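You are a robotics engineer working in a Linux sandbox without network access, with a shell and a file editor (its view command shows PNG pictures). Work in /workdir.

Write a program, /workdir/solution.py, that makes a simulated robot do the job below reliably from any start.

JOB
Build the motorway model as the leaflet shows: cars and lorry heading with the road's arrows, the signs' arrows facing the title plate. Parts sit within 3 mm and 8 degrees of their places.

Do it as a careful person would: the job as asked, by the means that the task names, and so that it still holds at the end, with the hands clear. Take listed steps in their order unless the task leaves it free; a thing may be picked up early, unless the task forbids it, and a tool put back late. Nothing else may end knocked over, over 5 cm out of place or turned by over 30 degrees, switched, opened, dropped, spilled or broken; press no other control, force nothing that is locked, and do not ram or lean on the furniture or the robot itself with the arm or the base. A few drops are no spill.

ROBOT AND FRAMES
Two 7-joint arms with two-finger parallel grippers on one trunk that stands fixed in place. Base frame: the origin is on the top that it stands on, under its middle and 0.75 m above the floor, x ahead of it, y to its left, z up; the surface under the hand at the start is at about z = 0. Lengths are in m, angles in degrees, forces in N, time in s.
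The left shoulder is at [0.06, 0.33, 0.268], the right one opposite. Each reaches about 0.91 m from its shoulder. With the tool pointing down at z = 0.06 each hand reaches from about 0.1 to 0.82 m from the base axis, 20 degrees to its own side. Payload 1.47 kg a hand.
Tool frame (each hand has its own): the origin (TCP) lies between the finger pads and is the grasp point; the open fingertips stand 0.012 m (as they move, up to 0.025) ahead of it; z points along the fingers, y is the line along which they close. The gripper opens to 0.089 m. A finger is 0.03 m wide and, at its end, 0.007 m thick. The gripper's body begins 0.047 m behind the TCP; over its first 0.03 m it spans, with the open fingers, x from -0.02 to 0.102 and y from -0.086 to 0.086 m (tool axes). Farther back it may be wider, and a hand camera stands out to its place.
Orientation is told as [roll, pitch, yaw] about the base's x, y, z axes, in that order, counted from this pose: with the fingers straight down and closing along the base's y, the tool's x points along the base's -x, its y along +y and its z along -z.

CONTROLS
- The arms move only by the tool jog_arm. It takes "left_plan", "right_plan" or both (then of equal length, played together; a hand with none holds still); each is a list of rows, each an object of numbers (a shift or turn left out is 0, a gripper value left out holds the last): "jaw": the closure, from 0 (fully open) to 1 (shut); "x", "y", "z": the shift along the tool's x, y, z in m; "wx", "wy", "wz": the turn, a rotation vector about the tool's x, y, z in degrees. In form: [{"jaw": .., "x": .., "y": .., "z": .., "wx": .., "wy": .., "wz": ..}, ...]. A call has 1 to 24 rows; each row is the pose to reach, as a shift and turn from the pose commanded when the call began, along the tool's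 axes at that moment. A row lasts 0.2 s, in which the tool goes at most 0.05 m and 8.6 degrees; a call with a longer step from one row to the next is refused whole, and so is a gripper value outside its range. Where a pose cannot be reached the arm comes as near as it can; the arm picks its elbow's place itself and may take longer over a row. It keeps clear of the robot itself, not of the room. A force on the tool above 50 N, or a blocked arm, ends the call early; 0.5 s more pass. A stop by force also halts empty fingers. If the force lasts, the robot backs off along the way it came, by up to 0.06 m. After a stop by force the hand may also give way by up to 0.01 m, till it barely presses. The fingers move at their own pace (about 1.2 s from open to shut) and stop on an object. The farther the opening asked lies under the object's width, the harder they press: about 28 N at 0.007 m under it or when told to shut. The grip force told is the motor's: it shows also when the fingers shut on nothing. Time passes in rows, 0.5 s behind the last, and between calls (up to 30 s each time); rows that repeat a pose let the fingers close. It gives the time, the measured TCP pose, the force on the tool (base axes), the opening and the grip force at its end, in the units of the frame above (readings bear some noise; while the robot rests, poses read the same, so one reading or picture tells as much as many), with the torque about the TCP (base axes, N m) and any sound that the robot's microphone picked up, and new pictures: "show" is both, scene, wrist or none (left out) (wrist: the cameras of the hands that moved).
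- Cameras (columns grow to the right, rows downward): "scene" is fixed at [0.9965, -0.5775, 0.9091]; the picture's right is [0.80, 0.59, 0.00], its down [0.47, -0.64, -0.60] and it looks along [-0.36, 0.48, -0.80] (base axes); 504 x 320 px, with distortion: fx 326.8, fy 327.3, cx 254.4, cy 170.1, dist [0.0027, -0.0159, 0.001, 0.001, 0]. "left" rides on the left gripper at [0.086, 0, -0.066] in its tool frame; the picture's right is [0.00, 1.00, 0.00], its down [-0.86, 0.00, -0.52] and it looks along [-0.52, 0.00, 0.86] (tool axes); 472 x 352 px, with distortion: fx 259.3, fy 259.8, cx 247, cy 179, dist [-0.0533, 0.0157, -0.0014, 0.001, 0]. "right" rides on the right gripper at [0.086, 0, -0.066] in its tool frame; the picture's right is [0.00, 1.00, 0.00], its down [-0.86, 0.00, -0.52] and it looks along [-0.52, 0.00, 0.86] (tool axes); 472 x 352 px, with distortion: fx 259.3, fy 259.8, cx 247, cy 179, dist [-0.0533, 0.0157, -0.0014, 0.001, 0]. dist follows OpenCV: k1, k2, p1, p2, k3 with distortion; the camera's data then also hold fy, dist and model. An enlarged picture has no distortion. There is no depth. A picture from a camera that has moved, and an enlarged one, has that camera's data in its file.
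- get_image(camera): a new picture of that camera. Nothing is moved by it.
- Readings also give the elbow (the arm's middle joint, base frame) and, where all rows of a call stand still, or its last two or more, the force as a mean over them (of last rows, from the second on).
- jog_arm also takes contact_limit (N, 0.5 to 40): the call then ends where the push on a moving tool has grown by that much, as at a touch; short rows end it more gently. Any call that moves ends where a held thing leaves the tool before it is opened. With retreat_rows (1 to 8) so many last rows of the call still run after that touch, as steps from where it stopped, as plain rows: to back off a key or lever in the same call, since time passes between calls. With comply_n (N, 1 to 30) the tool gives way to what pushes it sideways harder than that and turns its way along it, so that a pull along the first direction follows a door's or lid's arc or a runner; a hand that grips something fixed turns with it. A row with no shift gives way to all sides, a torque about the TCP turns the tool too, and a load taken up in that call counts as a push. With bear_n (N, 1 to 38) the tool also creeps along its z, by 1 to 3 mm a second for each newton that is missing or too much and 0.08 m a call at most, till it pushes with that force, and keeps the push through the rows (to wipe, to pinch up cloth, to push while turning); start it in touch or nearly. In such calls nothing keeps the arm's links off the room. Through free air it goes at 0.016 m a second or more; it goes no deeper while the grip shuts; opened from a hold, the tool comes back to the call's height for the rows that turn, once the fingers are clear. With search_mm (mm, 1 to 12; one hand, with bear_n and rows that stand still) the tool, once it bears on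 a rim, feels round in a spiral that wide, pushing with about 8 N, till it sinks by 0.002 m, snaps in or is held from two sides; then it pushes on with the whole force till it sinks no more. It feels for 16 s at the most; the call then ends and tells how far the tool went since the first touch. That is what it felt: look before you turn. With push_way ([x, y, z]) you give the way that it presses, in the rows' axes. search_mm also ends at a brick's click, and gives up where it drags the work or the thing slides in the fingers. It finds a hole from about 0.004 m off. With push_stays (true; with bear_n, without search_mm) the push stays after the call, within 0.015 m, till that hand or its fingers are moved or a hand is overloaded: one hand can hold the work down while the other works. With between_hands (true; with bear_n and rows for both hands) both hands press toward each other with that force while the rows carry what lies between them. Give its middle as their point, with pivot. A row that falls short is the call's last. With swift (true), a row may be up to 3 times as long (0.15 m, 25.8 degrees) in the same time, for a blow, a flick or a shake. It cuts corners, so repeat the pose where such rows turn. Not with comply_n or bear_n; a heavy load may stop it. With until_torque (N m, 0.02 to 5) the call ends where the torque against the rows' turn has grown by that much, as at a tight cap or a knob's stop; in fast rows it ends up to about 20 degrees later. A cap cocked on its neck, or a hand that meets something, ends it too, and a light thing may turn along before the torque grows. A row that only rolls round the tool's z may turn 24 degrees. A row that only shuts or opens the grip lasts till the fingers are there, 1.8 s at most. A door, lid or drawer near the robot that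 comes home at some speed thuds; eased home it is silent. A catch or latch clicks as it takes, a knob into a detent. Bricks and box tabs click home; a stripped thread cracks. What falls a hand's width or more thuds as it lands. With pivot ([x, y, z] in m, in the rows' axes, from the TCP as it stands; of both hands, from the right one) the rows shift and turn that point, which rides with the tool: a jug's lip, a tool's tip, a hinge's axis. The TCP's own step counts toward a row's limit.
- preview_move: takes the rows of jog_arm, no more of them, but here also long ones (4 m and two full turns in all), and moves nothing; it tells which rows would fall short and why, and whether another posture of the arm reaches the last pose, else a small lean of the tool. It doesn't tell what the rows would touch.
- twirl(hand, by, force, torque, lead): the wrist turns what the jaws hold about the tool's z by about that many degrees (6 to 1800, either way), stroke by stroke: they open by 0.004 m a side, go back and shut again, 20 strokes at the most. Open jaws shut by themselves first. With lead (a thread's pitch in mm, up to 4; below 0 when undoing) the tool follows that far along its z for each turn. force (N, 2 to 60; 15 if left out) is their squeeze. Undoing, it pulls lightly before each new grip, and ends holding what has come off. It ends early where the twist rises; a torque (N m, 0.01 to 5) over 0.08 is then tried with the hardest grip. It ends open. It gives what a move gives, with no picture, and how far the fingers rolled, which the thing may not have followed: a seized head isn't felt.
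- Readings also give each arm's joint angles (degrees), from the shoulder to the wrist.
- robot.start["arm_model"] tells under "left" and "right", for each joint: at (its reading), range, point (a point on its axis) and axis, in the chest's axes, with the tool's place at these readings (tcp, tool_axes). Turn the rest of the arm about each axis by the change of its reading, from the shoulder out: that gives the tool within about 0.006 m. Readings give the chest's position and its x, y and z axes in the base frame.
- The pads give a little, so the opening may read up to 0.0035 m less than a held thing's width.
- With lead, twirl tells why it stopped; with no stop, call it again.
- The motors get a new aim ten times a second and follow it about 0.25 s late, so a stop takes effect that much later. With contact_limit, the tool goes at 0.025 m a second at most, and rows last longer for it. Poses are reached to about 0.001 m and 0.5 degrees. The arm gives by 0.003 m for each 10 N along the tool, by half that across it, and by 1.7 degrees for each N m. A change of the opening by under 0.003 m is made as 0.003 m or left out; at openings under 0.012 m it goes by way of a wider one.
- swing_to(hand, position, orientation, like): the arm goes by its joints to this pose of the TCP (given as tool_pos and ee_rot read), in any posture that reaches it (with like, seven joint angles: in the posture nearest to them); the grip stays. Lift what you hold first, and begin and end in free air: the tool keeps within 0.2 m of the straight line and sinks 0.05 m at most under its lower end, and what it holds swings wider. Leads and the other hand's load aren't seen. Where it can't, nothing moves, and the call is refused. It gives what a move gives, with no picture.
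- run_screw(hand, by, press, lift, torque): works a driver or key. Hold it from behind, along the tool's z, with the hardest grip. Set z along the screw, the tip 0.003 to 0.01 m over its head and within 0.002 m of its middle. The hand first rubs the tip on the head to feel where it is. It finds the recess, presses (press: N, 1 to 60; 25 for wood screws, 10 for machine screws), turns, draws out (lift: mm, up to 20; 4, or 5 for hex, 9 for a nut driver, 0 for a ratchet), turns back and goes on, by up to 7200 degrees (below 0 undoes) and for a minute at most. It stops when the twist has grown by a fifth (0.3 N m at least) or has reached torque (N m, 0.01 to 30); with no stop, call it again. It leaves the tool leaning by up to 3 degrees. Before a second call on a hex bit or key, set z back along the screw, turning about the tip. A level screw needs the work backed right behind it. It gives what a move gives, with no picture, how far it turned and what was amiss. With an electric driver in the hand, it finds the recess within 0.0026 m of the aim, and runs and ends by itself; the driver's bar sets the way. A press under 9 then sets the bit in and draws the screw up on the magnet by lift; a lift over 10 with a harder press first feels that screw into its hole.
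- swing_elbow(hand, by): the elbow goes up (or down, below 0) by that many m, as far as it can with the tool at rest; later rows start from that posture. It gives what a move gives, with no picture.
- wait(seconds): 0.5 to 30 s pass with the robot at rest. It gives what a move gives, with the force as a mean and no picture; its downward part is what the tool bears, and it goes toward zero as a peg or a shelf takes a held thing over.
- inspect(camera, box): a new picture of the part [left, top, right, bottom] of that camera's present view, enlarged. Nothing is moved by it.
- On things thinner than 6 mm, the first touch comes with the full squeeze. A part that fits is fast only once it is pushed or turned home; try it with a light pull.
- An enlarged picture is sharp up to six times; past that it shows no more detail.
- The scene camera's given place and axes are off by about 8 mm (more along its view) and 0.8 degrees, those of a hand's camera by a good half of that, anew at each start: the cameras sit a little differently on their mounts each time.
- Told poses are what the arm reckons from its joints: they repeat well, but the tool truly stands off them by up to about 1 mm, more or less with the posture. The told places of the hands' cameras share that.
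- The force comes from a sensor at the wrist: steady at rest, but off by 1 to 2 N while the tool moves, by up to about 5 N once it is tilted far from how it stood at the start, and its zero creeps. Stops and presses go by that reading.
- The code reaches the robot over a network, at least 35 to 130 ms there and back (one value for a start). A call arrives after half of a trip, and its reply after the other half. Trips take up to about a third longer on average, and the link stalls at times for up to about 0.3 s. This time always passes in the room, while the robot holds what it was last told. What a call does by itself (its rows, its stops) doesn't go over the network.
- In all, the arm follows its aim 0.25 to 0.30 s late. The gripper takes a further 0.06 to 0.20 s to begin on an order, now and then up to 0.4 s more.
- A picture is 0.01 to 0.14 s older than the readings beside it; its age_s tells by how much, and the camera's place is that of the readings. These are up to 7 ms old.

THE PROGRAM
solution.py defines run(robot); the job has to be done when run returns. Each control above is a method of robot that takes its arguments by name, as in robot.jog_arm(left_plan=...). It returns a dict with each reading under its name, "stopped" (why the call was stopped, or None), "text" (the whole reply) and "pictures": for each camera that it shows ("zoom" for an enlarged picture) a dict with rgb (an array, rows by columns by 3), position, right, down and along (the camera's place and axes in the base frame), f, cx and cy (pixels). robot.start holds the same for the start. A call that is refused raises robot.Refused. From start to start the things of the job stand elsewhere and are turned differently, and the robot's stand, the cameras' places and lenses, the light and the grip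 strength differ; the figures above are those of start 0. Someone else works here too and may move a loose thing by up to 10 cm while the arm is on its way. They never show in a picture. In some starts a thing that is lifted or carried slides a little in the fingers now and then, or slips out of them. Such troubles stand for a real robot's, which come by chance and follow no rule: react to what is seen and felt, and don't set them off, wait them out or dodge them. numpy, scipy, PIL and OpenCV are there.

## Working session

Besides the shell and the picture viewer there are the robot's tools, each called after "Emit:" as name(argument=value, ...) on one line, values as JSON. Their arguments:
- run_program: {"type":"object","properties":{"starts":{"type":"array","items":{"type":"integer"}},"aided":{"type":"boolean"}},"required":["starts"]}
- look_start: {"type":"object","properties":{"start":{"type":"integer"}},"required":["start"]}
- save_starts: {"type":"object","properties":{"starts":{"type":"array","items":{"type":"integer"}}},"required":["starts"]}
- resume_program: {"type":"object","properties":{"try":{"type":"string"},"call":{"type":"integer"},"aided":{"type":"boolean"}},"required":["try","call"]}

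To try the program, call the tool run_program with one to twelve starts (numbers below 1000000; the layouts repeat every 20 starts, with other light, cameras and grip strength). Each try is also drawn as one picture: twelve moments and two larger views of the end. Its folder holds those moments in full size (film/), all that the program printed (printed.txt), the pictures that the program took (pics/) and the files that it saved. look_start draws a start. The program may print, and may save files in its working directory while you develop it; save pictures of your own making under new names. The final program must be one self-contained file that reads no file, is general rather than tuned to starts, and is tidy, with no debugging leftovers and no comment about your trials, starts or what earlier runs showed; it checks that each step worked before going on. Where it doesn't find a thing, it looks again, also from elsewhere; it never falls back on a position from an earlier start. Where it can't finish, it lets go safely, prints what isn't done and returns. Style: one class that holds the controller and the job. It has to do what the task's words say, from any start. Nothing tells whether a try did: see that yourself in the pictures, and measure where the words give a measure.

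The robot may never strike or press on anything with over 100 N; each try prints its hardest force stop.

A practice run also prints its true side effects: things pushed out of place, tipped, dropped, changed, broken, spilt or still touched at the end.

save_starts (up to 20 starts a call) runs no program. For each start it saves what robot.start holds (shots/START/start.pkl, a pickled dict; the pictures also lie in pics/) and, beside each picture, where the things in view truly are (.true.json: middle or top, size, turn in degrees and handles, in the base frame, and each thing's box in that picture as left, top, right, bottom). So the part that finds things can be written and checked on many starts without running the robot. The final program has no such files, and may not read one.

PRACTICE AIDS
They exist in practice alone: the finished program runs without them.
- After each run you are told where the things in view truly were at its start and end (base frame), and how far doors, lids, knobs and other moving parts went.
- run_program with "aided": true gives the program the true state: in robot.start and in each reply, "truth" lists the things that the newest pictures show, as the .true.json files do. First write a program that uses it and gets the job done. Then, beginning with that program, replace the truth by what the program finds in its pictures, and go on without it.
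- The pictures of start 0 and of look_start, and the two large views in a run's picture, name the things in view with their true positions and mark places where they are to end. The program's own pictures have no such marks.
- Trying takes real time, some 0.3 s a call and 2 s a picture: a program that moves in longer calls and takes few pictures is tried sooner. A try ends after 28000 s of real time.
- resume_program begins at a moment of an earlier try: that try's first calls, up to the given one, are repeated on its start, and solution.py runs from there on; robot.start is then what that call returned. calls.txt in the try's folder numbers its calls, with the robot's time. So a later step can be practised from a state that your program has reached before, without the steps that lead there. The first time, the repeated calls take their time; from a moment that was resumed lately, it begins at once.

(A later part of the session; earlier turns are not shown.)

```bash
cd /workdir; cat src/e_arms.py
```

```text
# ---------------------------------------------------------------- arms and grippers

FULL_OPENING = 0.089
PLAY = 0.011  # how much wider than a part the fingers open
STAND_OFF = 0.085  # how far ahead of the tool a part is when it is looked at before a grip
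DRAW_BACK = 0.075  # about how far the tool then is from the grip
CAMERA = np.array([0.086, 0.0, -0.066])
WRIST = (0.247, 0.076)  # how far the wrist's axis lies behind the tool's origin, and aside
ARM_LENGTH = 0.643
LINK_RADIUS = 0.048
# Twists of the upper arm, with their costs. The last two turn the shoulder right round.
TWISTS = ((-25, 0.2), (-50, 0.5), (-155, 1.2), (-125, 1.5))
DOWN = turn("y", 180)
# Boxes round the gripper's body, the wrist and the camera (mm, tool axes, the half with y > 0).
BODY = [((-27, 0, -100), (27, 54, -47)), ((-40, 0, -165), (40, 55, -100)),
        ((-46, 0, -290), (46, 46, -165)), ((-62, 0, -127), (-34, 20, -83)),
        ((70, 0, -106), (114, 20, -63)), ((27, 0, -135), (90, 10, -90))]


def arm_model(start, name):
    """An arm at the start. Its camera is told to sit at the mount; the lens is the pose of the
    true camera in the told one's axes."""
    model = start["arm_model"][name]
    chest = frame(start["chest position"], np.transpose(start["chest axes"]))
    tool = chest @ frame(model["tcp"], Rotation.from_matrix(np.transpose(model["tool_axes"])).as_matrix())
    return Record(name=name, zero=np.radians(model["at"]), limits=np.radians(model["range"]).T,
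                  points=carry(chest, np.array(model["point"])),
                  axes=unit(np.array(model["axis"]) @ chest[:3, :3].T), tool=tool,
                  mount=inverse(tool) @ camera_pose(start["pictures"][name]), lens=np.eye(4),
                  cast=np.zeros(2), sightings=0, aim=tool, load=None, regrip=False, parked=False,
                  failures=[])


def forward(arm, joints):
    """For rows of joint angles: the tool's pose, and a point and the axis of each joint."""
    turns = ((joints - arm.zero)[..., None] * arm.axes).reshape(-1, 3)
    turns = Rotation.from_rotvec(turns).as_matrix().reshape(-1, 7, 3, 3)
    axes, place = np.tile(np.eye(3), (len(joints), 1, 1)), np.zeros(3)
    points, directions = [], []
    for k in range(7):
        points.append(axes @ arm.points[k] + place), directions.append(axes @ arm.axes[k])
        axes = axes @ turns[:, k]
        place = points[-1] - axes @ arm.points[k]
    return frame(place, axes) @ arm.tool, np.stack(points, 1), np.stack(directions, 1)


def reach(arm, tools, near=None, twist=0.0):
    """Joint angles for tool poses, elbow up, and the strain of each posture (infinite where
    the pose is out of reach). They change as little as may be from the joints near, as they do in
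    rows; without these, the upper arm has the given twist."""
    if near is None:
        x, y = (tools[:, :3, 3] - 0.2 * tools[:, :3, 2] - arm.points[0]).T[:2]
        joints = np.tile([0, 0.3 * np.cos(twist), twist, 1.5, 0, 1.2, 0], (len(tools), 1))
        joints[:, 0] = np.arctan2(y, x) * arm.axes[0, 2] - twist
        roll = inverse(forward(arm, joints)[0]) @ tools
        joints[:, 6] = (np.arctan2(roll[:, 1, 0] - roll[:, 0, 1], roll[:, 0, 0] + roll[:, 1, 1])
                        * (arm.axes[6] @ arm.tool[:3, 2]))
    else:
        joints = np.array(np.broadcast_to(near, (len(tools), 7)))
    for _ in range(12):
        now, points, axes = forward(arm, joints)
        error = np.c_[tools[:, :3, 3] - now[:, :3, 3],
                      0.15 * np.cross(now[:, :3, :3], tools[:, :3, :3], axis=1).sum(2)]
        slopes = np.concatenate([np.cross(axes, now[:, None, :3, 3] - points), 0.3 * axes], 2)
        slopes[:, 2] *= near is not None
        square = slopes.swapaxes(1, 2) @ slopes
        step = (slopes @ np.linalg.solve(square + 1e-4 * np.eye(6), error[..., None]))[..., 0]
        joints += step / np.maximum(np.abs(step).max(1, keepdims=True) / 0.5, 1)
        joints[:, 3] = np.maximum(joints[:, 3], np.radians(30))
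    if near is None:
        joints[:, 1:] = (joints[:, 1:] + np.pi) % (2 * np.pi) - np.pi
    spare = np.minimum(joints - arm.limits[0], arm.limits[1] - joints).min(1)
    agility = np.sqrt(np.abs(np.linalg.eigvalsh(square)[:, 0]))
    strain = 0.5 * shortfall(spare / np.radians(20)) + 0.3 * shortfall(agility / 0.06)
    return joints, np.where((np.linalg.norm(error, axis=1) < MM) & (spare > 0), strain, np.inf)


def links(arm, joints):
    """The middles of balls that fill the upper arm, the underside of its bracket, the forearm and
    the wrist."""
    _, points, axes = forward(arm, joints)
    shoulder, upper = points[:, 1], unit(points[:, 2] - points[:, 1])
    bracket = [shoulder - 0.018 * UP + along * upper + aside * axes[:, 1] * arm.axes[0, 2]
               for along, aside in product((0, 0.04, 0.08, 0.11), (0, 0.035, 0.065, 0.095))]
    wrist = [points[:, 5] + aside * axes[:, 5] for aside in (-0.05, 0, 0.05)]
    return np.stack([*bracket, *np.linspace(shoulder, points[:, 2], 9)[3:],
                     *np.linspace(points[:, 3], points[:, 4], 9), *wrist], 1)


def cargo(arm, but=None):
    """Points on what the arm holds, in tool axes, unless that is the part to leave out."""
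    if arm.load is None or arm.load is but:
        return np.zeros((0, 3))
    cloud = arm.load.shape.cloud
    return carry(arm.held, cloud[::len(cloud) // 150 + 1])


def shortfall(share):
    """The cost of having only this share of the room that is wished."""
    return (1 / np.clip(share, 0.05, 1) - 1) ** 2


def fingertip(opening):
    """How far the fingertips stand ahead of the tool's origin."""
    return np.sqrt(0.055 ** 2 - (opening / 2 - 0.009) ** 2) - 0.0297


def finger_boxes(opening):
    """Boxes round one finger, from its pad back to its knuckle."""
    half, tip = opening / 2 / MM, fingertip(opening) / MM
    knuckle = 38 + 55 * np.sin(np.arcsin((half - 9) / 55) + 0.54)
    return np.array([((-16, half, tip - 41), (16, half + 7, tip)),
                     ((-9, half, tip - 41), (9, half + 13, tip - 9)),
                     ((-15, half, tip - 75), (15, half + 18, tip - 39)),
                     ((-8, half, tip - 75), (8, half + 33, tip - 46)),
                     ((-8, half, -90), (8, knuckle, tip - 57))]) * MM


def gripper(shut, opened=0.0, drawn_back=0.0):
    """Boxes round the half of the gripper with y > 0, as it opens and then draws back."""
    one, two = finger_boxes(shut), finger_boxes(max(opened, shut))
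    fingers = np.stack([np.minimum(one, two)[:, 0], np.maximum(one, two)[:, 1]], 1)
    boxes = np.concatenate([fingers, np.array(BODY) * MM])
    boxes[:, 0, 2] -= drawn_back
    return boxes


def lattice(boxes):
    """Points on the gripper's boxes and on their mirror images."""
    points = np.concatenate([
        list(product(*[np.linspace(a, b, 2 + int((b - a) / step)) for a, b in box.T]))
        for box, step in zip(boxes, [0.02] + [0.06] * len(boxes))])
    return np.concatenate([points, points * [1, -1, 1]])


def gripper_gap(points, boxes):
    """The distance of points, in tool axes, from the gripper."""
    return box_gap(np.where([False, True, False], np.abs(points), points), boxes)


@lru_cache(None)
def fingers(millimetres):
    """The shape of both fingers at this opening, as far as they block the camera."""
    return build([block("dark", x, sorted(side * y), z) for side in (1, -1)
                  for x, y, z in finger_boxes(millimetres * MM).swapaxes(1, 2) / MM], (), 10, 20)


def grips_of(kind):
    """For each pair of faces of a kind of part: its width, how far the fingers open for it, the
    tool's poses in the part's axes and the cost of each."""
    if kind.grips is None:
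        kind.grips = []
        for hold in kind.holds:
            width = hold[1] * MM
            opened = max(width + PLAY, 0.016)
            poses, costs = map(np.concatenate, zip(*[
                grips_at(kind.shape, hold, opened, tilt, flip)
                for tilt, flip in product(range(-180, 180, 15), (0, 180))]))
            kind.grips += [Record(width=width, opened=opened, poses=turned @ poses, costs=costs)
                           for turned in kind.turns[:(kind.folds + 1) // 2]]
    return kind.grips


def grips_at(shape, hold, opened, tilt, flip):
    """Grips from one direction; they cost more as the pads get less of the faces, or get them
    off balance."""
    name, width, one, two, extra = hold
    axis = "xyz".index(name)
    face = np.array(list(product(*[np.linspace(a, b, 2 + int((b - a) / 2.5)) for a, b in (one, two)])))
    face = np.insert(face, axis, width / 2 if name == "z" else 0, 1)
    across = {"x": turn("z", 90), "y": np.eye(4), "z": turn("x", 90)}[name]
    axes = (across @ turn("y", 180 + tilt) @ turn("z", flip))[:3, :3]
    x, _, z = ((face - face.mean(0)) @ axes).T
    step = 3.0 if np.ptp(one) < 4 else 6.0
    steps = int((x.max() + 11) / step)
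    aside, depth = np.array(list(product(
        np.arange(-steps, steps + 1) * step,
        np.arange(z.min() + 2.5, z.max() + 13, max(1.5, z.max() / 6))))).T
    bite = np.minimum(15 - np.abs(x - aside[:, None]), depth[:, None] - z)
    touch = (bite > 0) & (depth[:, None] - z < 40)
    count = np.maximum(touch.sum(1), 1)
    most = len(face) * min(1, 30 / (one[1] - one[0])) * min(1, 40 / (two[1] - two[0]))
    lever = np.linalg.norm(touch @ face[:, :2] / count[:, None], axis=1)
    cost = (extra + 1.2 * np.maximum(1 - count / most, 0) + (lever / 20) ** 2
            + (5 / np.maximum((bite * touch).max(1), 0.1)) ** 2
            + 0.3 * ((touch @ x / count - aside) / 15) ** 2 + 0.004 * np.abs(depth))
    places = (face.mean(0) + np.outer(aside, axes[:, 0]) + np.outer(depth, axes[:, 2])) * MM
    cheap = cost < extra + 5.5
    poses = frame(places[cheap] - fingertip(width * MM) * axes[:, 2], axes)
    cloud = carry(inverse(poses), shape.cloud[::len(shape.cloud) // 300 + 1])
    free = ((gripper_gap(cloud - 2 * MM * UP, gripper((width + 2) * MM, opened)).min(1) > 0)
            & (gripper_gap(cloud, gripper(opened, opened, STAND_OFF)).min(1) > 2 * MM))
    return poses[free], cost[cheap][free]


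def rough_cost(arm, shape, poses, grips, easy_tilt):
    """A first cost of each grip on a part at each of some poses: the tool's tilt, and infinite
    where the fingers would be in the floor or the wrist too far from the shoulder."""
    upward = np.einsum("pi,gij->pgj", poses[:, 2], grips.poses)
    tilt = np.degrees(np.arccos(np.clip(-upward[..., 2], -1, 1)))
    lowest = (upward[..., 3] + fingertip(grips.width) * upward[..., 2]
              - 0.016 * np.abs(upward[..., 0]) - grips.opened / 2 * np.abs(upward[..., 1]))
    floor = carry(poses, shape.corners)[..., 2].min(1, keepdims=True)
    span = (carry(inverse(poses), arm.points[:1])
            - grips.poses[:, :3, 3] + WRIST[0] * grips.poses[:, :3, 2])
    along = (span * grips.poses[:, :3, 2]).sum(-1)
    across = np.sqrt(np.maximum((span ** 2).sum(-1) - along ** 2, 0)) - WRIST[1]
    possible = (tilt < 75) & (lowest > floor + 0.7 * MM) & (np.hypot(along, across) < ARM_LENGTH)
    return np.where(possible, (tilt / easy_tilt) ** 2, np.inf)


def stand_off(shape, grip):
    """The grip, drawn back to where the camera has a good view of the part."""
    return grip @ shift(z=middle_of(shape, inverse(grip))[2] - STAND_OFF)


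def fit_in_hand(shape, arm, views):
    """The fit of what an arm holds: as it was last seen, or sunk in the fingers, or, only if
    neither will do, slid and turned between them."""
    pose, spreads = arm.pose @ arm.held, (1.5, 1, 0.6, 0.4, 0.3)
    found = best_fit(shape, [pose], views, (1, 0.7, 0.7), (0.7, 1.2, 0.7), spreads, arm.pose)
    sunk = best_fit(shape, [shift(z=-z * MM) @ pose for z in (3, 6)], views, (0.6, 0.6, 2), 1, spreads)
    if sunk.score > found.score + 0.025 and sunk.pose[2, 3] < found.pose[2, 3] - 1.5 * MM:
        found = sunk
    if found.score > 0.42:
        return found
    pads = shift(z=fingertip(arm.grips.width) - 0.008)
    slides = [shift(x, 0, z) @ pads @ turn("y", angle) @ inverse(pads)
              for x, z, angle in product((0, 0.005, -0.005), (0, 0.005), (0, 10, -10))]
    slid = best_fit(shape, [arm.pose @ slide @ arm.held for slide in slides], views,
                    (4, 0.7, 4), (0.7, 8, 0.7), (2.5, *spreads), arm.pose)
    return slid if slid.score > found.score + 0.2 else found


def viewpoints(targets, distances, slants, step=15):
    """Tool poses from which the camera has one of the targets in the middle of its picture."""
    sights = turn("z", np.arange(0, 360, step))[:, None] @ DOWN @ turn("y", 28 - np.array(slants))
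    middles = CAMERA + np.outer(distances, turn("y", -28)[:3, 2])
    poses = frame(np.reshape(targets, (-1, 1, 1, 3))) @ sights.reshape(-1, 1, 4, 4) @ frame(-middles)
    return poses.reshape(-1, 4, 4)


def in_survey_view(points):
    """Whether points, in the camera's axes, lie well within a survey picture and clear of the
    open fingers."""
    x, y = np.moveaxis(points[..., :2] / np.maximum(points[..., 2:], MM), -1, 0)
    return (np.abs(x) < 0.6) & (np.abs(y) < 0.44) & ((y < 0.1) | (np.abs(x) < 0.35 + y / 3))


def in_steps(start, poses, length, degrees=8):
    """The way from a pose through some others, in steps short enough for a row."""
    steps = []
    for pose in poses:
        distance, angle = apart(start, pose)
        count = int(max(distance / length, angle / degrees)) + 1
        steps += list(nudged(start, np.outer(np.arange(1, count + 1) / count, offset(start, pose))))
        start = pose
    return np.array(steps)
```

```bash
cd /workdir; sed -n 1,400p src/f_builder.py
```

```text
# ---------------------------------------------------------------- the job

MAT_TOP, BASE_TOP = 0.006, 0.022
OVER_PARTS, OVER_ALL = 0.11, 0.31  # heights that clear any loose part, and anything on the bench
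FOUND, CERTAIN = 0.36, 0.47  # scores at which a fit is believed, and believed without a search
SEARCH_STEP = 0.004
SEARCH_REACH = (0.12, 0.3) + (2.0,) * 5  # how far from its last place a lost part is sought, in turn
SIGHTINGS = 4  # sightings of the base that have to agree to tell how a camera sits
TRIES = 18  # moves that one place may take
HOVER = 0.012  # how far over its peg a part is lined up
SEATED = 0.0062  # a part that stays higher than this stands on top of its peg
PRESS = 9.0  # enough to push a part home, too little to drag the base along
BENCH_DEPTH = 0.7  # how far back from the middle of the mat there is room for the elbows
OTHER_ARM = np.array([[(-0.1, 0.19, 0.0), (0.21, 0.7, 0.7)]])  # the room that the left arm is parked in
LEAFLET_BULK = np.array([[(-0.212, 0.0, -0.15), (0.212, 0.304, 0.0)]])  # the board and its stand
OPEN_BENCH = np.array([[(-0.2, -0.48, -1.0), (0.42, 0.48, 1.0)],  # round the mat, in its axes
                       [(-0.32, -0.36, -1.0), (0.0, 0.48, 1.0)]])


class Builder:
    """The two arms, what is known about the bench, and the job.

    A step that goes wrong raises InterruptedError and is planned afresh from what is then seen;
    RuntimeError ends the job."""

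    def __init__(self, robot):
        self.robot = robot
        self.arms = [arm_model(robot.start, name) for name in HANDS]
        self.read(robot.start)
        kinds = kit()
        self.places = [Record(name=name, pose=shift(x * MM, y * MM, z * MM) @ turn("z", angle),
                              part=None, tries=0) for step in STEPS for name, x, y, z, angle in step]
        self.parts = [Record(name=place.name, kind=kinds[place.name], shape=kinds[place.name].shape,
                             pose=None, last=None, place=None, sure=False, since=0, searches=2,
                             stagings=0) for place in self.places]
        self.base = Record(shape=model_base([]), rest=shift(z=BASE_TOP), pose=None,
                           pegged=model_base(base_pegs()), pegs=build(base_pegs()))
        self.mat = Record(shape=work_mat(), rest=shift(z=MAT_TOP), pose=None)
        self.leaflet = Record(shape=leaflet(), pose=None)
        self.leaflet.rest = turn("z", 90) @ resting(self.leaflet.shape, turn("x", 60))
        self.covariance = np.kron(np.eye(3), doubt(6, 0.6))  # of the base and the two lenses
        self.views, self.pictures = [], 0
        self.bumps = []  # where a tool met something that is not on the map
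        self.lowest = OVER_ALL

    def run(self):
        try:
            self.get_bearings()
            while place := self.next_place():
                place.tries += 1
                if place.tries > TRIES:
                    raise RuntimeError(f"the {place.name} does not get to its place")
                self.attempt(self.work_on, place)
        except RuntimeError as trouble:
            print("Giving up:", trouble)
        self.finish()

    def attempt(self, step, *arguments):
        try:
            step(*arguments)
            return True
        except (InterruptedError, ValueError, self.robot.Refused) as trouble:
            print("Setback:", trouble)
            return False

    def insist(self, step, *arguments):
        if not any(self.attempt(step, *arguments) for _ in range(4)):
            raise RuntimeError(f"cannot {step.__name__.replace('_', ' ')}")

    def next_place(self):
        """The first empty place; the finished model is looked over before there is none."""
        if all(place.part for place in self.places):
            self.insist(self.look_model_over)
        for place in self.places[::-1]:
            if place.part and not place.part.sure and not self.holder():
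                self.attempt(self.check_seat, place.part)
        return next((place for place in self.places if not place.part), None)

    def work_on(self, place):
        """One move towards filling a place."""
        if not self.holder():
            self.find_missing(place)
            for part in self.loose():
                if part.name == place.name and not part.sure:
                    self.identify(part)
        move = self.plan(place)
        if not move.arm:
            if self.holder():
                self.put_aside(self.holder())
            for part in self.loose():
                if part.name == place.name:
                    part.sure, part.since = False, self.pictures
            raise InterruptedError(f"no way to bring the {place.name}")
        if not move.arm.load:
            self.pick(move)
        if move.place:
            self.put_in_place(move)
        else:
            self.put_down(move)

    def finish(self):
        """Lets go of what is held, clears the hands and tells what is not done."""
        for _ in range(3):
            if self.holder():
                self.attempt(self.put_aside, self.holder())
        if self.mat.pose is not None:
            for arm in self.arms * 2:
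                self.attempt(self.park, arm)
        empty = [place.name for place in self.places if not place.part]
        print("Not in place: " + ", ".join(empty) if empty else "The model is built.")

    # ------------------------------------------------------------ what is known

    def holder(self):
        return next((arm for arm in self.arms if arm.load), None)

    def standing(self, but=None):
        return [part for part in self.parts if part.pose is not None and part is not but]

    def loose(self):
        return [part for part in self.standing() if not part.place]

    def missing(self):
        return [part for part in self.parts
                if part.pose is None and all(arm.load is not part for arm in self.arms)]

    def take_off_map(self, part):
        """Notes that a loose part is no longer where it stood."""
        part.last, part.pose, part.searches = part.pose, None, 0

    def set_base(self, pose):
        """Notes where the base is, and so the parts on it."""
        for part in self.standing():
            if part.place:
                part.pose = pose @ inverse(self.base.pose) @ part.pose
        self.base.pose = pose

    def floor(self, points):
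        """The height of the base, the mat or the bench under each point."""
        height = np.zeros(points.shape[:-1])
        for thing in (self.mat, self.base):
            over = np.abs(carry(inverse(thing.pose), points)[..., :2]) < thing.shape.size[:2] / 2
            height[over.all(-1)] = thing.rest[2, 3]
        return height

    def off_mat(self, points):
        return box_gap(carry(inverse(self.mat.pose), points * [1, 1, 0]), self.mat.shape.box)

    def obstacles(self, but=None):
        return [(thing.shape, thing.pose) for thing in (self.leaflet, *self.standing(but))
                if thing.pose is not None]

    # ------------------------------------------------------------ moving

    def read(self, reply):
        """Takes in the readings; tells why the call was stopped, if it was."""
        for arm in self.arms:
            turned = Rotation.from_euler("xyz", reply[f"{arm.name}_ee_rot"], degrees=True)
            arm.pose = frame(reply[f"{arm.name}_tool_pos"], turned.as_matrix()) @ DOWN
            arm.joints = np.radians(reply[f"{arm.name}_joint angles"])
            arm.opening = reply[f"{arm.name}_grip_width"]
        return reply["stopped"]

    def arrive(self, arm, target, reply):
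        """Takes in the reply to a move, and notes the aim from which the next rows count."""
        stopped = self.read(reply)
        distance, angle = apart(target, arm.pose)
        there = not stopped and distance < 2 * MM and angle < 1.5
        arm.aim = nudged(target, 0.35 * offset(target, arm.pose)) if there else arm.pose
        return stopped

    def play(self, arm, rows, **options):
        return self.robot.jog_arm(**{f"{arm.name}_plan": rows}, **options)

    def jog(self, arm, poses, stride=0.04, **options):
        """Leads the tool through some poses; tells why it was stopped, if it was."""
        steps = in_steps(arm.aim, poses, stride)
        for some in np.split(steps, range(23, len(steps), 23)):
            rows = offset(arm.aim, some) * np.repeat([1, 180 / np.pi], 3)
            rows = [dict(zip(("x", "y", "z", "wx", "wy", "wz"), row)) for row in rows.tolist()]
            if stopped := self.arrive(arm, some[-1], self.play(arm, rows, **options)):
                return stopped
        return None

    def swing(self, arm, way):
        """Follows rows of joint angles; tells why it was stopped, if it was."""
        tools = forward(arm, way)[0]
        turned = Rotation.from_matrix((tools[-1] @ DOWN)[:3, :3]).as_euler("xyz", degrees=True)
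        try:
            return self.arrive(arm, tools[-1], self.robot.swing_to(
                hand=arm.name, position=tools[-1, :3, 3].tolist(), orientation=turned.tolist(),
                like=np.degrees(way[-1]).tolist()))
        except self.robot.Refused as refusal:
            return self.jog(arm, tools) if np.ptp(way[:, 2]) < 0.3 else str(refusal)

    def open_to(self, arm, opening):
        if abs(arm.opening - opening) > 3 * MM:
            self.read(self.play(arm, [{"jaw": float(np.clip(1 - opening / FULL_OPENING, 0, 1))}]))

    def elbow_room(self, arm, joints):
        """The share of the wished distance from the wall and the leaflet that the arm's links keep.
        Till the leaflet is found, the bracket of the upper arm has to point backwards."""
        balls = links(arm, joints)
        to_wall = balls[..., 0].min(1) - LINK_RADIUS - (self.mat.pose[0, 3] - BENCH_DEPTH)
        if self.leaflet.pose is None:
            return np.minimum(to_wall / 0.05, (50 - np.abs(np.degrees(joints[:, 0]) - 55)) / 10)
        to_board = box_gap(carry(inverse(self.leaflet.pose), balls), self.leaflet.shape.box).min(1)
        return np.minimum(to_wall / 0.05, (to_board - LINK_RADIUS) / 0.02)

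    def stance(self, arm, tools, back, near=None, twist=0.0):
        """Joint angles for tool poses, with their strain and elbow room. These count also where
        the tool is drawn back so far."""
        joints, strain = reach(arm, tools, near, np.radians(twist))
        share = self.elbow_room(arm, joints)
        if back:
            drawn, extra = reach(arm, tools @ shift(z=-back), joints)
            strain += 0.5 * extra + 8 * (drawn - joints)[:, 4] ** 2
            share = np.minimum(share, self.elbow_room(arm, drawn))
        return joints, strain, share

    def posture(self, arm, tools, back):
        """The best stance for each tool pose; the upper arm is twisted where it would else be
        cramped."""
        joints, strain, share = self.stance(arm, tools, back)
        for twist, extra in TWISTS:
            rows = np.flatnonzero(np.isfinite(strain) & (shortfall(share) > extra))
            if len(rows):
                other, cost, spare = self.stance(arm, tools[rows], back, twist=twist)
                better = cost + extra + shortfall(spare) < strain[rows] + shortfall(share[rows])
                rows = rows[better]
                joints[rows], strain[rows], share[rows] = other[better], cost[better] + extra, spare[better]
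        return joints, strain, share

    def room(self, arm, tools, joints, boxes, wish, but=None):
        """The share of the wished distance from all things that the arm keeps at each pose. The
        load counts unless it is the part to leave out."""
        load = carry(tools, cargo(arm, but))
        points = np.concatenate([carry(tools, lattice(boxes)), load], 1)
        gaps = [box_gap(carry(inverse(thing.pose), points), thing.shape.box)
                for thing in (self.mat, self.base)]
        share = np.min(gaps + [points[..., 2]], axis=(0, 2)) / (wish - 5 * MM)
        mirror = [1, -np.sign(arm.points[0, 1]), 1]
        share = np.minimum(share, box_gap(points * mirror, OTHER_ARM).min(1) / 0.04)
        if self.leaflet.pose is not None:
            gap = box_gap(carry(inverse(self.leaflet.pose), points), LEAFLET_BULK).min(1)
            share = np.min([share, gap / (wish + 0.02), self.elbow_room(arm, joints)], axis=0)
        things = [(part.shape, part.pose) for part in self.standing(but)]
        for shape, pose in things + [(self.base.pegs, self.base.pose)]:
            seen = inverse(tools) @ pose
            near = gripper_gap(middle_of(shape, seen), boxes) < np.linalg.norm(shape.size) / 2 + wish
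            if near.any():
                gap = gripper_gap(carry(seen[near], shape.cloud), boxes).min(1)
                share[near] = np.minimum(share[near], gap / wish)
            gap = box_gap(carry(inverse(pose), load), shape.box).min(1, initial=np.inf)
            share = np.minimum(share, gap / wish)
        return share

    def straying(self, tools, boxes):
        """How far the gripper gets from the mat while it is low, to where other things may stand."""
        points = carry(tools, lattice(boxes)[::3])
        beyond = box_gap(carry(inverse(self.mat.pose), points), OPEN_BENCH)
        return np.minimum(beyond, np.maximum(OVER_ALL - points[..., 2], 0)).max(1)

    def hardship(self, arm, tools, boxes, wish, but=None, back=0.0, near=None):
        """The cost of each tool pose, infinite if it cannot be taken or drawn back from so far,
        and its joint angles, which may have to be near some others."""
        joints, cost, elbow = (self.posture(arm, tools, back) if near is None else
                               self.stance(arm, tools, back, near))
        for failed in arm.failures:
            distance, angle = apart(failed, tools)
            cost += 4 * np.exp(-(distance / 0.12) ** 2 - (angle / 25) ** 2)
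        for bump in self.bumps:
            cost += 30 * np.exp(-(np.linalg.norm(tools[:, :3, 3] - bump, axis=1) / 0.07) ** 2)
        fine = np.flatnonzero(np.isfinite(cost))
        if len(fine):
            share = np.minimum(elbow[fine], self.room(arm, tools[fine], joints[fine], boxes, wish, but))
            cost[fine] += (np.where(share > 0.25, shortfall(share), np.inf)
                           + (self.straying(tools[fine], boxes) / 0.06) ** 2)
        return cost, joints

    def effort(self, arm, tools):
        """The cost of being at each of some poses in free air, and its joint angles."""
        boxes = gripper(arm.opening)
        cost, joints = self.hardship(arm, tools, boxes, 0.03)
        cost[(tools[:, 2, 3] < self.lowest + 0.02) | (self.straying(tools, boxes) > 0.02)] = np.inf
        return cost + 10 * shortfall(self.elbow_room(arm, joints)), joints

    def easiest(self, arms, tools, costs):
        """The arm and the index of the tool pose for which the costs and the effort are least."""
        cheap, totals = np.argsort(costs)[:400], []
        for arm in arms:
            effort, joints = self.effort(arm, tools[cheap])
            totals.append(costs[cheap] + effort + 0.2 * np.abs(joints - arm.joints).max(1) + arm.parked)
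        if not np.isfinite(np.min(totals)):
            raise InterruptedError("no pose to go to")
        which, best = np.unravel_index(np.argmin(totals), np.shape(totals))
        return arms[which], cheap[best]

    def ascent(self, arm, pose, joints, level):
        """The best way from a pose up to where all that the arm carries is above a level: straight
        up, or bending in towards the shoulder."""
        boxes = gripper(arm.opening)
        rise = max(level - carry(pose, np.r_[lattice(boxes), cargo(arm)])[:, 2].min(), 0)
        inward = unit((arm.points[0] - pose[:3, 3]) * [1, 1, 0])
        done = np.linspace(0, 1, 3 + int(rise / 0.03))[1:, None]
        best = Record(cost=np.inf)
        for pull in (0, 0.06, 0.14, 0.24):
            if best.cost > 6 * pull:
                tools = frame(rise * UP * done * (2 - done) + pull * inward * done ** 2) @ pose
                way, strain = reach(arm, tools, joints)
                share = self.room(arm, tools, way, boxes, 0.01)
                cost = (6 * pull + strain.max() ** 0.5 + shortfall(share).mean()
                        + 2 * np.abs(way - joints)[:, 4].max() ** 2)
                if cost < best.cost:
                    best = Record(cost=cost, tools=tools if rise + pull > 0.004 else [], joints=way[-1])
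        return best

    def route(self, arm, goal, joints):
        """The lowest good way to a pose with its joint angles: an ascent, swings and a descent.
        Half way, the upper arm may lean forward, to keep the elbow off the wall."""
        boxes = gripper(arm.opening)
        best = Record(cost=np.inf)
        for lean, level in product((0, 0.45), np.arange(self.lowest, 0.42, 0.055)):
            cost = 8 * level + 4 * lean
            if best.cost < cost:
                continue
            up, down = self.ascent(arm, arm.pose, arm.joints, level), self.ascent(arm, goal, joints, level)
            cost += up.cost + down.cost
            if cost < best.cost:
                change = np.abs(up.joints - down.joints)
                middle = (up.joints + down.joints) / 2 + [0, lean, 0, -lean, 0, 0, 0]
                count = 2 + 2 * int(change.max() / 0.35)
                way = np.r_[np.linspace(up.joints, middle, count), np.linspace(middle, down.joints, count)]
                tools = forward(arm, way)[0]
                share = self.room(arm, tools, way, boxes, 0.03)
                cost += 5 * shortfall(share.min()) + max(self.straying(tools, boxes).max() / 0.02 - 1, 0) ** 2
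                if cost < best.cost and share.min() > min(0.45, share[0], share[-1]) - 0.05:
                    swings = 2 + 2 * int(change[0] / 2.6) if lean else 1 + int(change[0] / 1.3)
                    best = Record(cost=cost, up=up.tools, ways=np.array_split(way, swings), down=down.tools)
        return best

    def travel(self, arm, goal, onward=None):
        """Takes the tool to a pose, with the other arm out of the way. The arm takes the posture
        that suits the pose to which it is to go on."""
        for other in self.arms:
            if other is not arm:
                self.park(other)
        arm.parked = False
        self.move_to(arm, goal, onward)

    def move_to(self, arm, goal, onward=None):
        final, back = (goal, 0) if onward is None else (onward, DRAW_BACK)
        joints = reach(arm, goal[None], self.posture(arm, final[None], back)[0])[0][0]
        route = self.route(arm, goal, joints)
        stopped = "no free way"
        if np.isfinite(route.cost):
            stopped = self.jog(arm, route.up) if len(route.up) else None
            if not stopped and len(route.up) and np.abs(arm.joints - route.ways[0][0]).max() > 0.4:
                return self.move_to(arm, goal, onward)
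            for way in route.ways:
                stopped = stopped or self.swing(arm, way)
            if np.abs(arm.joints - route.ways[-1][-1]).max() > 0.8:
                stopped = stopped or "it took another posture"
            if len(route.down) and not stopped:
                stopped = self.descend(arm, [*route.down[-2::-1], goal], final)
        distance, angle = apart(arm.pose, goal)
        if stopped or distance > 0.008 or angle > 4:
            if arm.load:
                self.check_load(arm, self.picture(arm))
            arm.failures.append(final)
            raise InterruptedError(f"the {arm.name} arm did not get there: {stopped or 'it fell short'}")

    def descend(self, arm, poses, final):
        """Comes down through some poses: with care where other things may stand, and never again
        where one is met. Tells why the tool was stopped, if it was."""
        if self.straying(np.array(poses[-1:]), gripper(arm.opening))[0] < 0.01:
            return self.jog(arm, poses)
        stopped = self.jog(arm, poses, contact_limit=9)
        if stopped:
            self.bumps += [arm.pose[:3, 3], final[:3, 3]]
            self.jog(arm, [shift(z=0.02) @ arm.pose])
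        return stopped

    def park(self, arm):
        """Puts the hand high up on its own side."""
        if not arm.parked:
            outward = turn("z", np.array([50, 30, 10]) * np.sign(arm.points[0, 1]))[:, None]
            tools = frame(arm.points[0]) @ outward @ shift(0.3, 0, 0.16) @ turn("z", range(0, 360, 15))
            tools = tools.reshape(-1, 4, 4) @ DOWN
            best = tools[self.easiest([arm], tools, np.repeat([0, 0.7, 2], 24))[1]]
            self.move_to(arm, best)
            arm.parked = True

    # ------------------------------------------------------------ looking

    def picture(self, arm, zoom=1.0):
        """A view from the hand's camera, once the arm is at rest."""
        self.read(self.robot.wait(seconds=0.5))
```

```bash
cd /workdir; sed -n 400,720p src/f_builder.py
```

```text
        self.read(self.robot.wait(seconds=0.5))
        middle = np.array(self.robot.start["pictures"][arm.name]["rgb"].shape[1::-1]) / 2
        box = np.r_[middle - middle / zoom, middle + middle / zoom].tolist()
        reply = (self.robot.inspect(camera=arm.name, box=box) if zoom > 1 else
                 self.robot.get_image(camera=arm.name))
        view = develop(reply["pictures"]["zoom" if zoom > 1 else arm.name], arm.cast)
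        view.arm, view.tool, view.number = arm, arm.pose, self.pictures
        view.pose = arm.pose @ arm.mount @ arm.lens
        view.blockers = [(fingers(round(arm.opening / MM)), arm.pose)]
        if arm.load:
            view.blockers.append((arm.load.shape, arm.pose @ arm.held))
        for older in self.views:
            older.maps.clear()
        self.views, self.pictures = self.views[-39:] + [view], self.pictures + 1
        return view

    def staged(self, view, but=None):
        """The view with all that is known to stand in it, but one part."""
        return with_blockers(view, view.blockers + self.obstacles(but))

    def look(self, arms, tools, costs, zoom):
        """A view from the cheapest of some tool poses; each may have a zoom of its own."""
        arm, best = self.easiest(arms, tools, costs)
        self.travel(arm, tools[best])
        return self.picture(arm, np.broadcast_to(zoom, len(tools))[best])

    def look_at(self, part, normals):
        """A close view of a part, as square as may be onto a face with one of these normals."""
        middle = middle_of(part.shape, part.pose)
        tools = viewpoints(middle, (0.2, 0.27, 0.34, 0.41), (10, 35, 50))
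        sights = (tools @ shift(*CAMERA))[:, :3, 3] - middle
        facing, distances = (unit(sights) @ np.transpose(normals)).max(1), np.linalg.norm(sights, axis=1)
        clear = unblocked(middle + sights, middle, self.obstacles(part)) & (facing > 0.45)
        costs = np.where(clear, 4 * (1 - facing) + 5 * distances + self.likeness(tools) / 3, np.inf)
        return self.look(self.arms, tools, costs, np.maximum(distances / 0.15, 1.7))

    def likeness(self, tools):
        """A cost for seeing much the same as in the last few views."""
        cost = np.zeros(len(tools))
        for view in self.views[-3:]:
            distance, angle = apart(view.tool, tools)
            cost += 3 * np.maximum(1 - angle / 110, 0) * (distance < 0.4)
        return cost

    def get_bearings(self):
        """Finds the base, the mat and the leaflet, and how the cameras sit on the hands."""
        self.insist(self.scan_scene)
        self.insist(self.find_leaflet)
        for arm in sorted(self.arms, key=self.base_distance):
            for _ in range(4 * SIGHTINGS):
                if arm.sightings < SIGHTINGS:
                    self.insist(self.sight_base, arm)
        found = best_fit(self.leaflet.shape, [self.leaflet.pose], self.views, (10, 10, 3),
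                         (0.2, 0.2, 3), (6, 4, 2))
        self.leaflet.pose = levelled(self.leaflet.rest, found.pose)
        self.fit_mat([shift(x=x) for x in (0, 0.03, -0.03, 0.06, -0.06, 0.09, -0.09)])

    def base_distance(self, arm):
        return np.linalg.norm(arm.points[0] - self.base.pose[:3, 3])

    def scan_scene(self):
        """Rough places of the base and the mat from the scene camera."""
        reply = self.robot.get_image(camera="scene") if self.pictures else self.robot.start
        views, self.pictures = [develop(reply["pictures"]["scene"])], self.pictures + 1
        found = seek(self.base.shape, self.base.rest, 180, grid((0.52, 0, 0), (0.25, 0.6), 0.008), views, 0.008)
        if found.score < 0.25:
            raise InterruptedError("the scene camera does not show the base")
        self.base.pose = levelled(self.base.rest, found.pose)
        spots = grid(self.base.pose[:3, 3] * [1, 1, 0], (0.07, 0.15), 0.012)
        found = seek(self.mat.shape, turn("z", -20) @ self.mat.rest, 40, spots, views, 0.012)
        self.mat.pose = levelled(self.mat.rest, found.pose)

    def fit_mat(self, shifts):
        """Finds the mat's edges in the hands' views, setting out from some shifts of its pose."""
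        found = best_fit(self.mat.shape, self.mat.pose @ np.array(shifts),
                         [self.staged(view) for view in self.views], (30, 30, 1), (0.1, 0.1, 4),
                         (16, 10, 6, 3, 1.5))
        self.mat.pose = levelled(self.mat.rest, found.pose)

    def find_leaflet(self):
        """Looks back from high up for the leaflet, which stands behind the mat and faces it."""
        behind = (self.mat.pose @ shift(x=-0.3))[:3, 3] * [1, 1, 0]
        tools = viewpoints(behind + 0.13 * UP, 0.42, (20, 30, 40))
        backward = tools[:, :3, 0] @ self.mat.pose[:3, 0]
        view = self.look(self.arms, tools, self.likeness(tools) - 3 * backward ** 3, 1.0)
        found = seek(self.leaflet.shape, turn("z", heading(self.mat.pose) - 30) @ self.leaflet.rest, 60,
                     grid(behind, (0.12, 0.25), 0.01), [view], 0.01)
        if found.score < 0.25:
            raise InterruptedError("the leaflet is not to be seen")
        self.leaflet.pose, self.lowest = levelled(self.leaflet.rest, found.pose), OVER_PARTS

    def sight_base(self, arm):
        """Finds the base in a new view, and learns from it how the camera sits and tints."""
        if not arm.load:
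            self.open_to(arm, FULL_OPENING)
        middle = self.base.pose[:3, 3]
        tools = viewpoints(middle, (0.28, 0.38), (0, 15, 30, 45))
        costs = self.likeness(tools) + 10 * np.linalg.norm(tools[:, :3, 3] - middle, axis=1)
        view = self.look([arm], tools, costs, 1.0)
        views = [self.staged(view)]
        rough = seek(self.base.shape, self.base.rest, 180, grid(middle * [1, 1, 0], 0.13, 0.007), views, 0.007)
        along_road = rough.pose @ frame(grid(0, (0, 0.06), 0.007))
        rough = best_fit(self.base.shape, [self.base.pose, *along_road], views, 5, 1, (4, 3, 2, 1, 0.6))
        fits = [best_fit(self.base.pegged, [rough.pose @ way], views, 5, 1, (3, 2, 1, 0.5, 0.4))
                for way in turn("z", (0, 180))]
        if any(place.part for place in self.places):
            found = min(fits, key=lambda found: apart(self.base.pose, found.pose)[1])
        else:
            found = max(fits, key=lambda found: appraise(self.base.pegs, found.pose, views).edges)
        if found.support < 0.6:
            raise InterruptedError("the base is not to be seen")
        self.calibrate(view, found)
        arm.cast += (road_cast(self.base.shape, found.pose, views[0]) - arm.cast) / arm.sightings

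    def calibrate(self, view, found):
        """Updates the poses of the base and the lenses by a sighting, as a Kalman filter does. One
        that disagrees puts the base in doubt, and also a lens that is not yet well known."""
        lever = adjoint(inverse(found.pose) @ view.pose)
        slope = np.hstack([np.eye(6)] + [-lever * (arm is view.arm) for arm in self.arms])
        noise = np.linalg.inv(found.weights + np.eye(6)) + lever @ doubt(0.5, 0.05) @ lever.T
        error = offset(self.base.pose, found.pose)
        spread = slope @ self.covariance @ slope.T + noise
        if error @ np.linalg.solve(spread, error) > 60 or self.covariance[2, 2] > MM ** 2:
            self.set_base(levelled(self.base.rest, found.pose))
            self.covariance[:6], self.covariance[:, :6] = 0, 0
            self.covariance[:6, :6] = doubt((30, 30, 0.2), (0.02, 0.02, 5))
            if view.arm.sightings < SIGHTINGS:
                own = 6 + 6 * HANDS.index(view.arm.name)
                self.covariance[own:own + 6, own:own + 6] += doubt(6, 0.6)
                view.arm.sightings = 0
            error, spread = offset(self.base.pose, found.pose), slope @ self.covariance @ slope.T + noise
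        view.arm.sightings += 1
        gain = np.linalg.solve(spread, slope @ self.covariance).T
        self.covariance -= gain @ spread @ gain.T
        steps = (gain @ error).reshape(3, 6)
        self.set_base(nudged(self.base.pose, steps[0]))
        for arm, step in zip(self.arms, steps[1:]):
            arm.lens = nudged(arm.lens, step)
        for older in self.views:
            older.pose = older.tool @ older.arm.mount @ older.arm.lens

    # ------------------------------------------------------------ finding the parts

    def bench_spots(self, parts, step):
        """Points on the floor where some missing parts may be."""
        spots = carry(self.mat.pose, grid((-0.05, 0, 0), (0.3, 0.66), step))
        spots[:, 2] = self.floor(spots)
        likely = np.zeros(len(spots), bool)
        for part in parts:
            if part.last is None:
                likely |= (spots[:, 2] < BASE_TOP) | (part.searches > 3)
            else:
                distance = np.linalg.norm(spots[:, :2] - middle_of(part.shape, part.last)[:2], axis=1)
                likely |= distance < SEARCH_REACH[part.searches]
        return spots[likely & (box_gap(carry(inverse(self.leaflet.pose), spots), LEAFLET_BULK) > 0)]

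    def survey(self, spots):
        """New views that show each spot, and those near the mat twice, as far as the arms get them."""
        first, looks = self.pictures, np.zeros(len(spots), int)
        near = self.off_mat(spots) < 0.09
        earlier = np.array([view.tool for view in self.views])[:, None]
        for arm in sorted(self.arms, key=lambda arm: arm.parked):
            own = spots[:, 1] * arm.points[0, 1] >= 0
            if len(spots) < 200:
                own[:] = own.mean() >= 0.5
            if not own.any():
                continue
            self.open_to(arm, FULL_OPENING)
            targets = spots[own][np.unique(np.floor(spots[own] / 0.07), axis=0, return_index=True)[1]]
            tools = viewpoints(targets, 0.35, (0, 14, 28), 30)
            costs, joints = self.effort(arm, tools)
            tools, joints, costs = (values[np.isfinite(costs)] for values in (tools, joints, costs))
            costs += 2 * (np.linalg.norm(earlier[..., :3, :] - tools[:, :3], axis=(2, 3)) < 0.1).any(0)
            shown = in_survey_view(carry(inverse(tools @ arm.mount), spots))
            while len(tools):
                gains = shown @ (own * ((looks == 0) * (1.5 + 1.5 * near) + (looks == 1) * near))
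                best = np.argmax(gains / (2 + costs + 0.2 * np.abs(joints - arm.joints).max(1)))
                if gains[best] < min(30, 0.4 * own.sum()):
                    break
                if self.attempt(self.travel, arm, tools[best]):
                    looks += sees(self.staged(self.picture(arm, 1.3)), spots + 0.02 * UP, 20)[0]
                shown[apart(tools[best], tools)[0] < 0.05] = False
        return [view for view in self.views if view.number >= first]

    def find_missing(self, place):
        """Searches ever more widely for parts that are not on the map, longest for one that is
        needed for this place."""
        while True:
            lacking = all(part.name != place.name for part in self.loose())
            parts = [part for part in self.missing() if part.searches < (
                len(SEARCH_REACH) if lacking and part.name == place.name else 4)]
            if not parts:
                break
            views = self.survey(self.bench_spots(parts, 0.03))
            if all(part.last is None and part.pose is None for part in self.parts):
                views = self.views
                self.fit_mat([shift(y=y) for y in (0, 0.04, -0.04, 0.08, -0.08)])
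            if views:
                self.find(parts, views)
            for part in parts:
                part.searches += part.pose is None
                if part.searches == 4:
                    part.kind.mirages.clear()
        if lacking:
            raise RuntimeError(f"no {place.name} is to be found")

    def find(self, parts, views):
        """Puts those of the missing parts on the map that the views show. The white car, which
        looks like much else, is sought when the rest is known."""
        bare = [with_blockers(view, view.blockers + [(self.leaflet.shape, self.leaflet.pose)])
                for view in views]
        names = dict.fromkeys(part.name for part in parts)
        for last in (False, True):
            kinds = [[part for part in parts if part.name == name]
                     for name in names if (name == "white car") == last]
            finds = [(self.weigh(wanted[0], guess, bare), wanted)
                     for wanted in kinds for guess in self.guesses(wanted, bare)]
            finds.sort(key=lambda find: -find[0].score - 0.04 * find[0].pose[2, 2])
            for found, wanted in finds:
                part = next((part for part in wanted if part.pose is None), None)
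                if (part and found.score > FOUND - 0.03 * max(part.searches - 2, 0) and found.share > 0.4
                        and not any(clash(part.shape, found.pose, other.shape, other.pose)
                                    for other in self.standing())):
                    part.pose, part.sure, part.since = found.pose, False, views[0].number

    def weigh(self, part, guess, views):
        """The fit of a part near a guess. It scores less where it leans on the edges of the base or
        the mat, lies far from the mat, or has turned out to be a mirage before."""
        views = showing(part.shape, guess, views)
        found = self.refine(part, guess, views)
        if found.score > 0.2:
            background = [(self.base.pegged, self.base.pose), (self.mat.shape, self.mat.pose)]
            found.score = min(found.score, appraise(part.shape, found.pose, views, background).score + 0.04)
        middle = middle_of(part.shape, found.pose)
        found.score -= np.interp(self.off_mat(middle[None])[0], (0.06, 0.15), (0, 0.12))
        found.score -= 0.15 * sum(np.linalg.norm(spot - middle) < 0.012 for spot in part.kind.mirages)
        return found

    def guesses(self, parts, views):
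        """Poses at which the views may show some missing parts of one kind."""
        kind, spots = parts[0].kind, self.bench_spots(parts, SEARCH_STEP)
        for other in self.standing():
            spots = spots[box_gap(carry(inverse(other.pose), spots), other.shape.box) > 3 * MM]
        proposals = []
        for rest, sweep in zip(kind.rests, kind.sweeps):
            likely = sift(kind.shape, rest, spots, views, SEARCH_STEP)
            proposals += propose(kind.shape, rest, sweep, likely, views, SEARCH_STEP)
        return (likeliest(proposals, 12 + 6 * len(parts))
                + [part.last for part in parts if part.last is not None])

    def tipped(self, kind, pose):
        """Poses near a given one in which a part lies across the nearest edge of the mat."""
        edges = self.mat.pose @ turn("z", (0, 90, 180, 270))
        edges = edges @ frame(np.tile(self.mat.shape.size[:2] / 2, 2)[:, None] * [1, 0, 0])
        edge = edges[middle_of(kind.shape, inverse(edges) @ pose)[:, 0].argmax()]
        tips = edge @ turn("y", np.arange(0, 28, 0.25)) @ inverse(edge)
        flat, about = laid(kind, pose, MAT_TOP), frame(middle_of(kind.shape, pose))
        poses = []
        for inward, angle in ((0, 0), (0.003, 0), (0, 7), (0, -7)):
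            ways = tips @ frame(-inward * edge[:3, 0]) @ about @ turn("z", angle) @ inverse(about) @ flat
            poses.append(ways[np.abs(carry(ways, kind.shape.corners)[..., 2].min(1)).argmin()])
        return poses

    def refine(self, part, guess, views):
        """The best fit of a part near a guess; one in which it rests on its floor is preferred."""
        free = best_fit(part.shape, [guess], views, (4, 4, 1.5), (5, 5, 10), (3, 2, 1.2, 0.7, 0.5))
        if free.score < 0.15:
            return free
        ground = carry(free.pose, part.shape.corners)[:, None] + grid(0, 0.004, 0.004)
        levels = np.unique(self.floor(ground))[::-1]
        guesses = [laid(part.kind, free.pose, level) for level in levels]
        if len(levels) > 1 and levels[0] == MAT_TOP and free.score > 0.22:
            guesses += self.tipped(part.kind, free.pose)
        firmness = 0.3 if len(levels) == 1 else 1.0
        rested = best_fit(part.shape, guesses, views, (4, 4, firmness), (firmness, firmness, 10),
                          (3, 1.8, 1, 0.6, 0.5))
        return rested if rested.score > free.score - 0.08 else free

    def recheck(self, part, view):
        """Finds a loose part anew in a close view, and raises an error if it is not where it was."""
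        found = self.weigh(part, part.pose, [self.staged(view, part)])
        before, sure = part.pose, part.sure
        if found.score > CERTAIN:
            part.pose = found.pose
        else:
            self.take_off_map(part)
            self.find([part], [view])
            if part.pose is None and found.score > FOUND:
                part.pose = found.pose
        if part.pose is None:
            part.kind.mirages.append(middle_of(part.shape, before))
            raise InterruptedError(f"the {part.name} is not to be seen where it was")
        distance, angle = apart(before @ part.kind.turns, part.pose)
        if distance.min() > 0.012 or angle.min() > 35:
            raise InterruptedError(f"the {part.name} does not lie as it did")
        part.pose, part.sure = part.pose @ inverse(part.kind.turns[angle.argmin()]), sure

    def review(self, view, but=None):
        """Doubts the parts that the view should show well and does not."""
        for part in self.standing(but):
            if np.linalg.norm(middle_of(part.shape, part.pose) - view.pose[:3, 3]) < 0.36:
                views = [self.staged(view, part)]
                found = best_fit(part.shape, [part.pose], views, 2, 3, (2, 1, 0.6))
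                gone = found.share > 0.75 and found.score < 0.17
                if part.place and (gone or mark_sighting(part.kind, found.pose, views) < 0):
                    part.sure = False
                elif gone:
                    print(f"A {part.name} has left its place.")
                    self.take_off_map(part)

    def identify(self, part):
        """Settles which way round a part lies, where its outline leaves that open. One that lies
        off the mat, among other things, has to be seen from two sides."""
        for looks_left in (4, 3, 2, 1, 0):
            recent = [view for view in self.views if view.number >= part.since]
            views = [self.staged(view, part) for view in showing(part.shape, part.pose, recent)]
            ways = [self.refine(part, part.pose @ way, views) for way in part.kind.alike]
            ways, normals = open_ways(part.kind, ways, views)
            if ways[0].share < (1.2 if self.off_mat(middle_of(part.shape, part.pose)[None]) > 0.03 else 0.3):
                normals = normals or [UP]
            if not (normals and looks_left):
```

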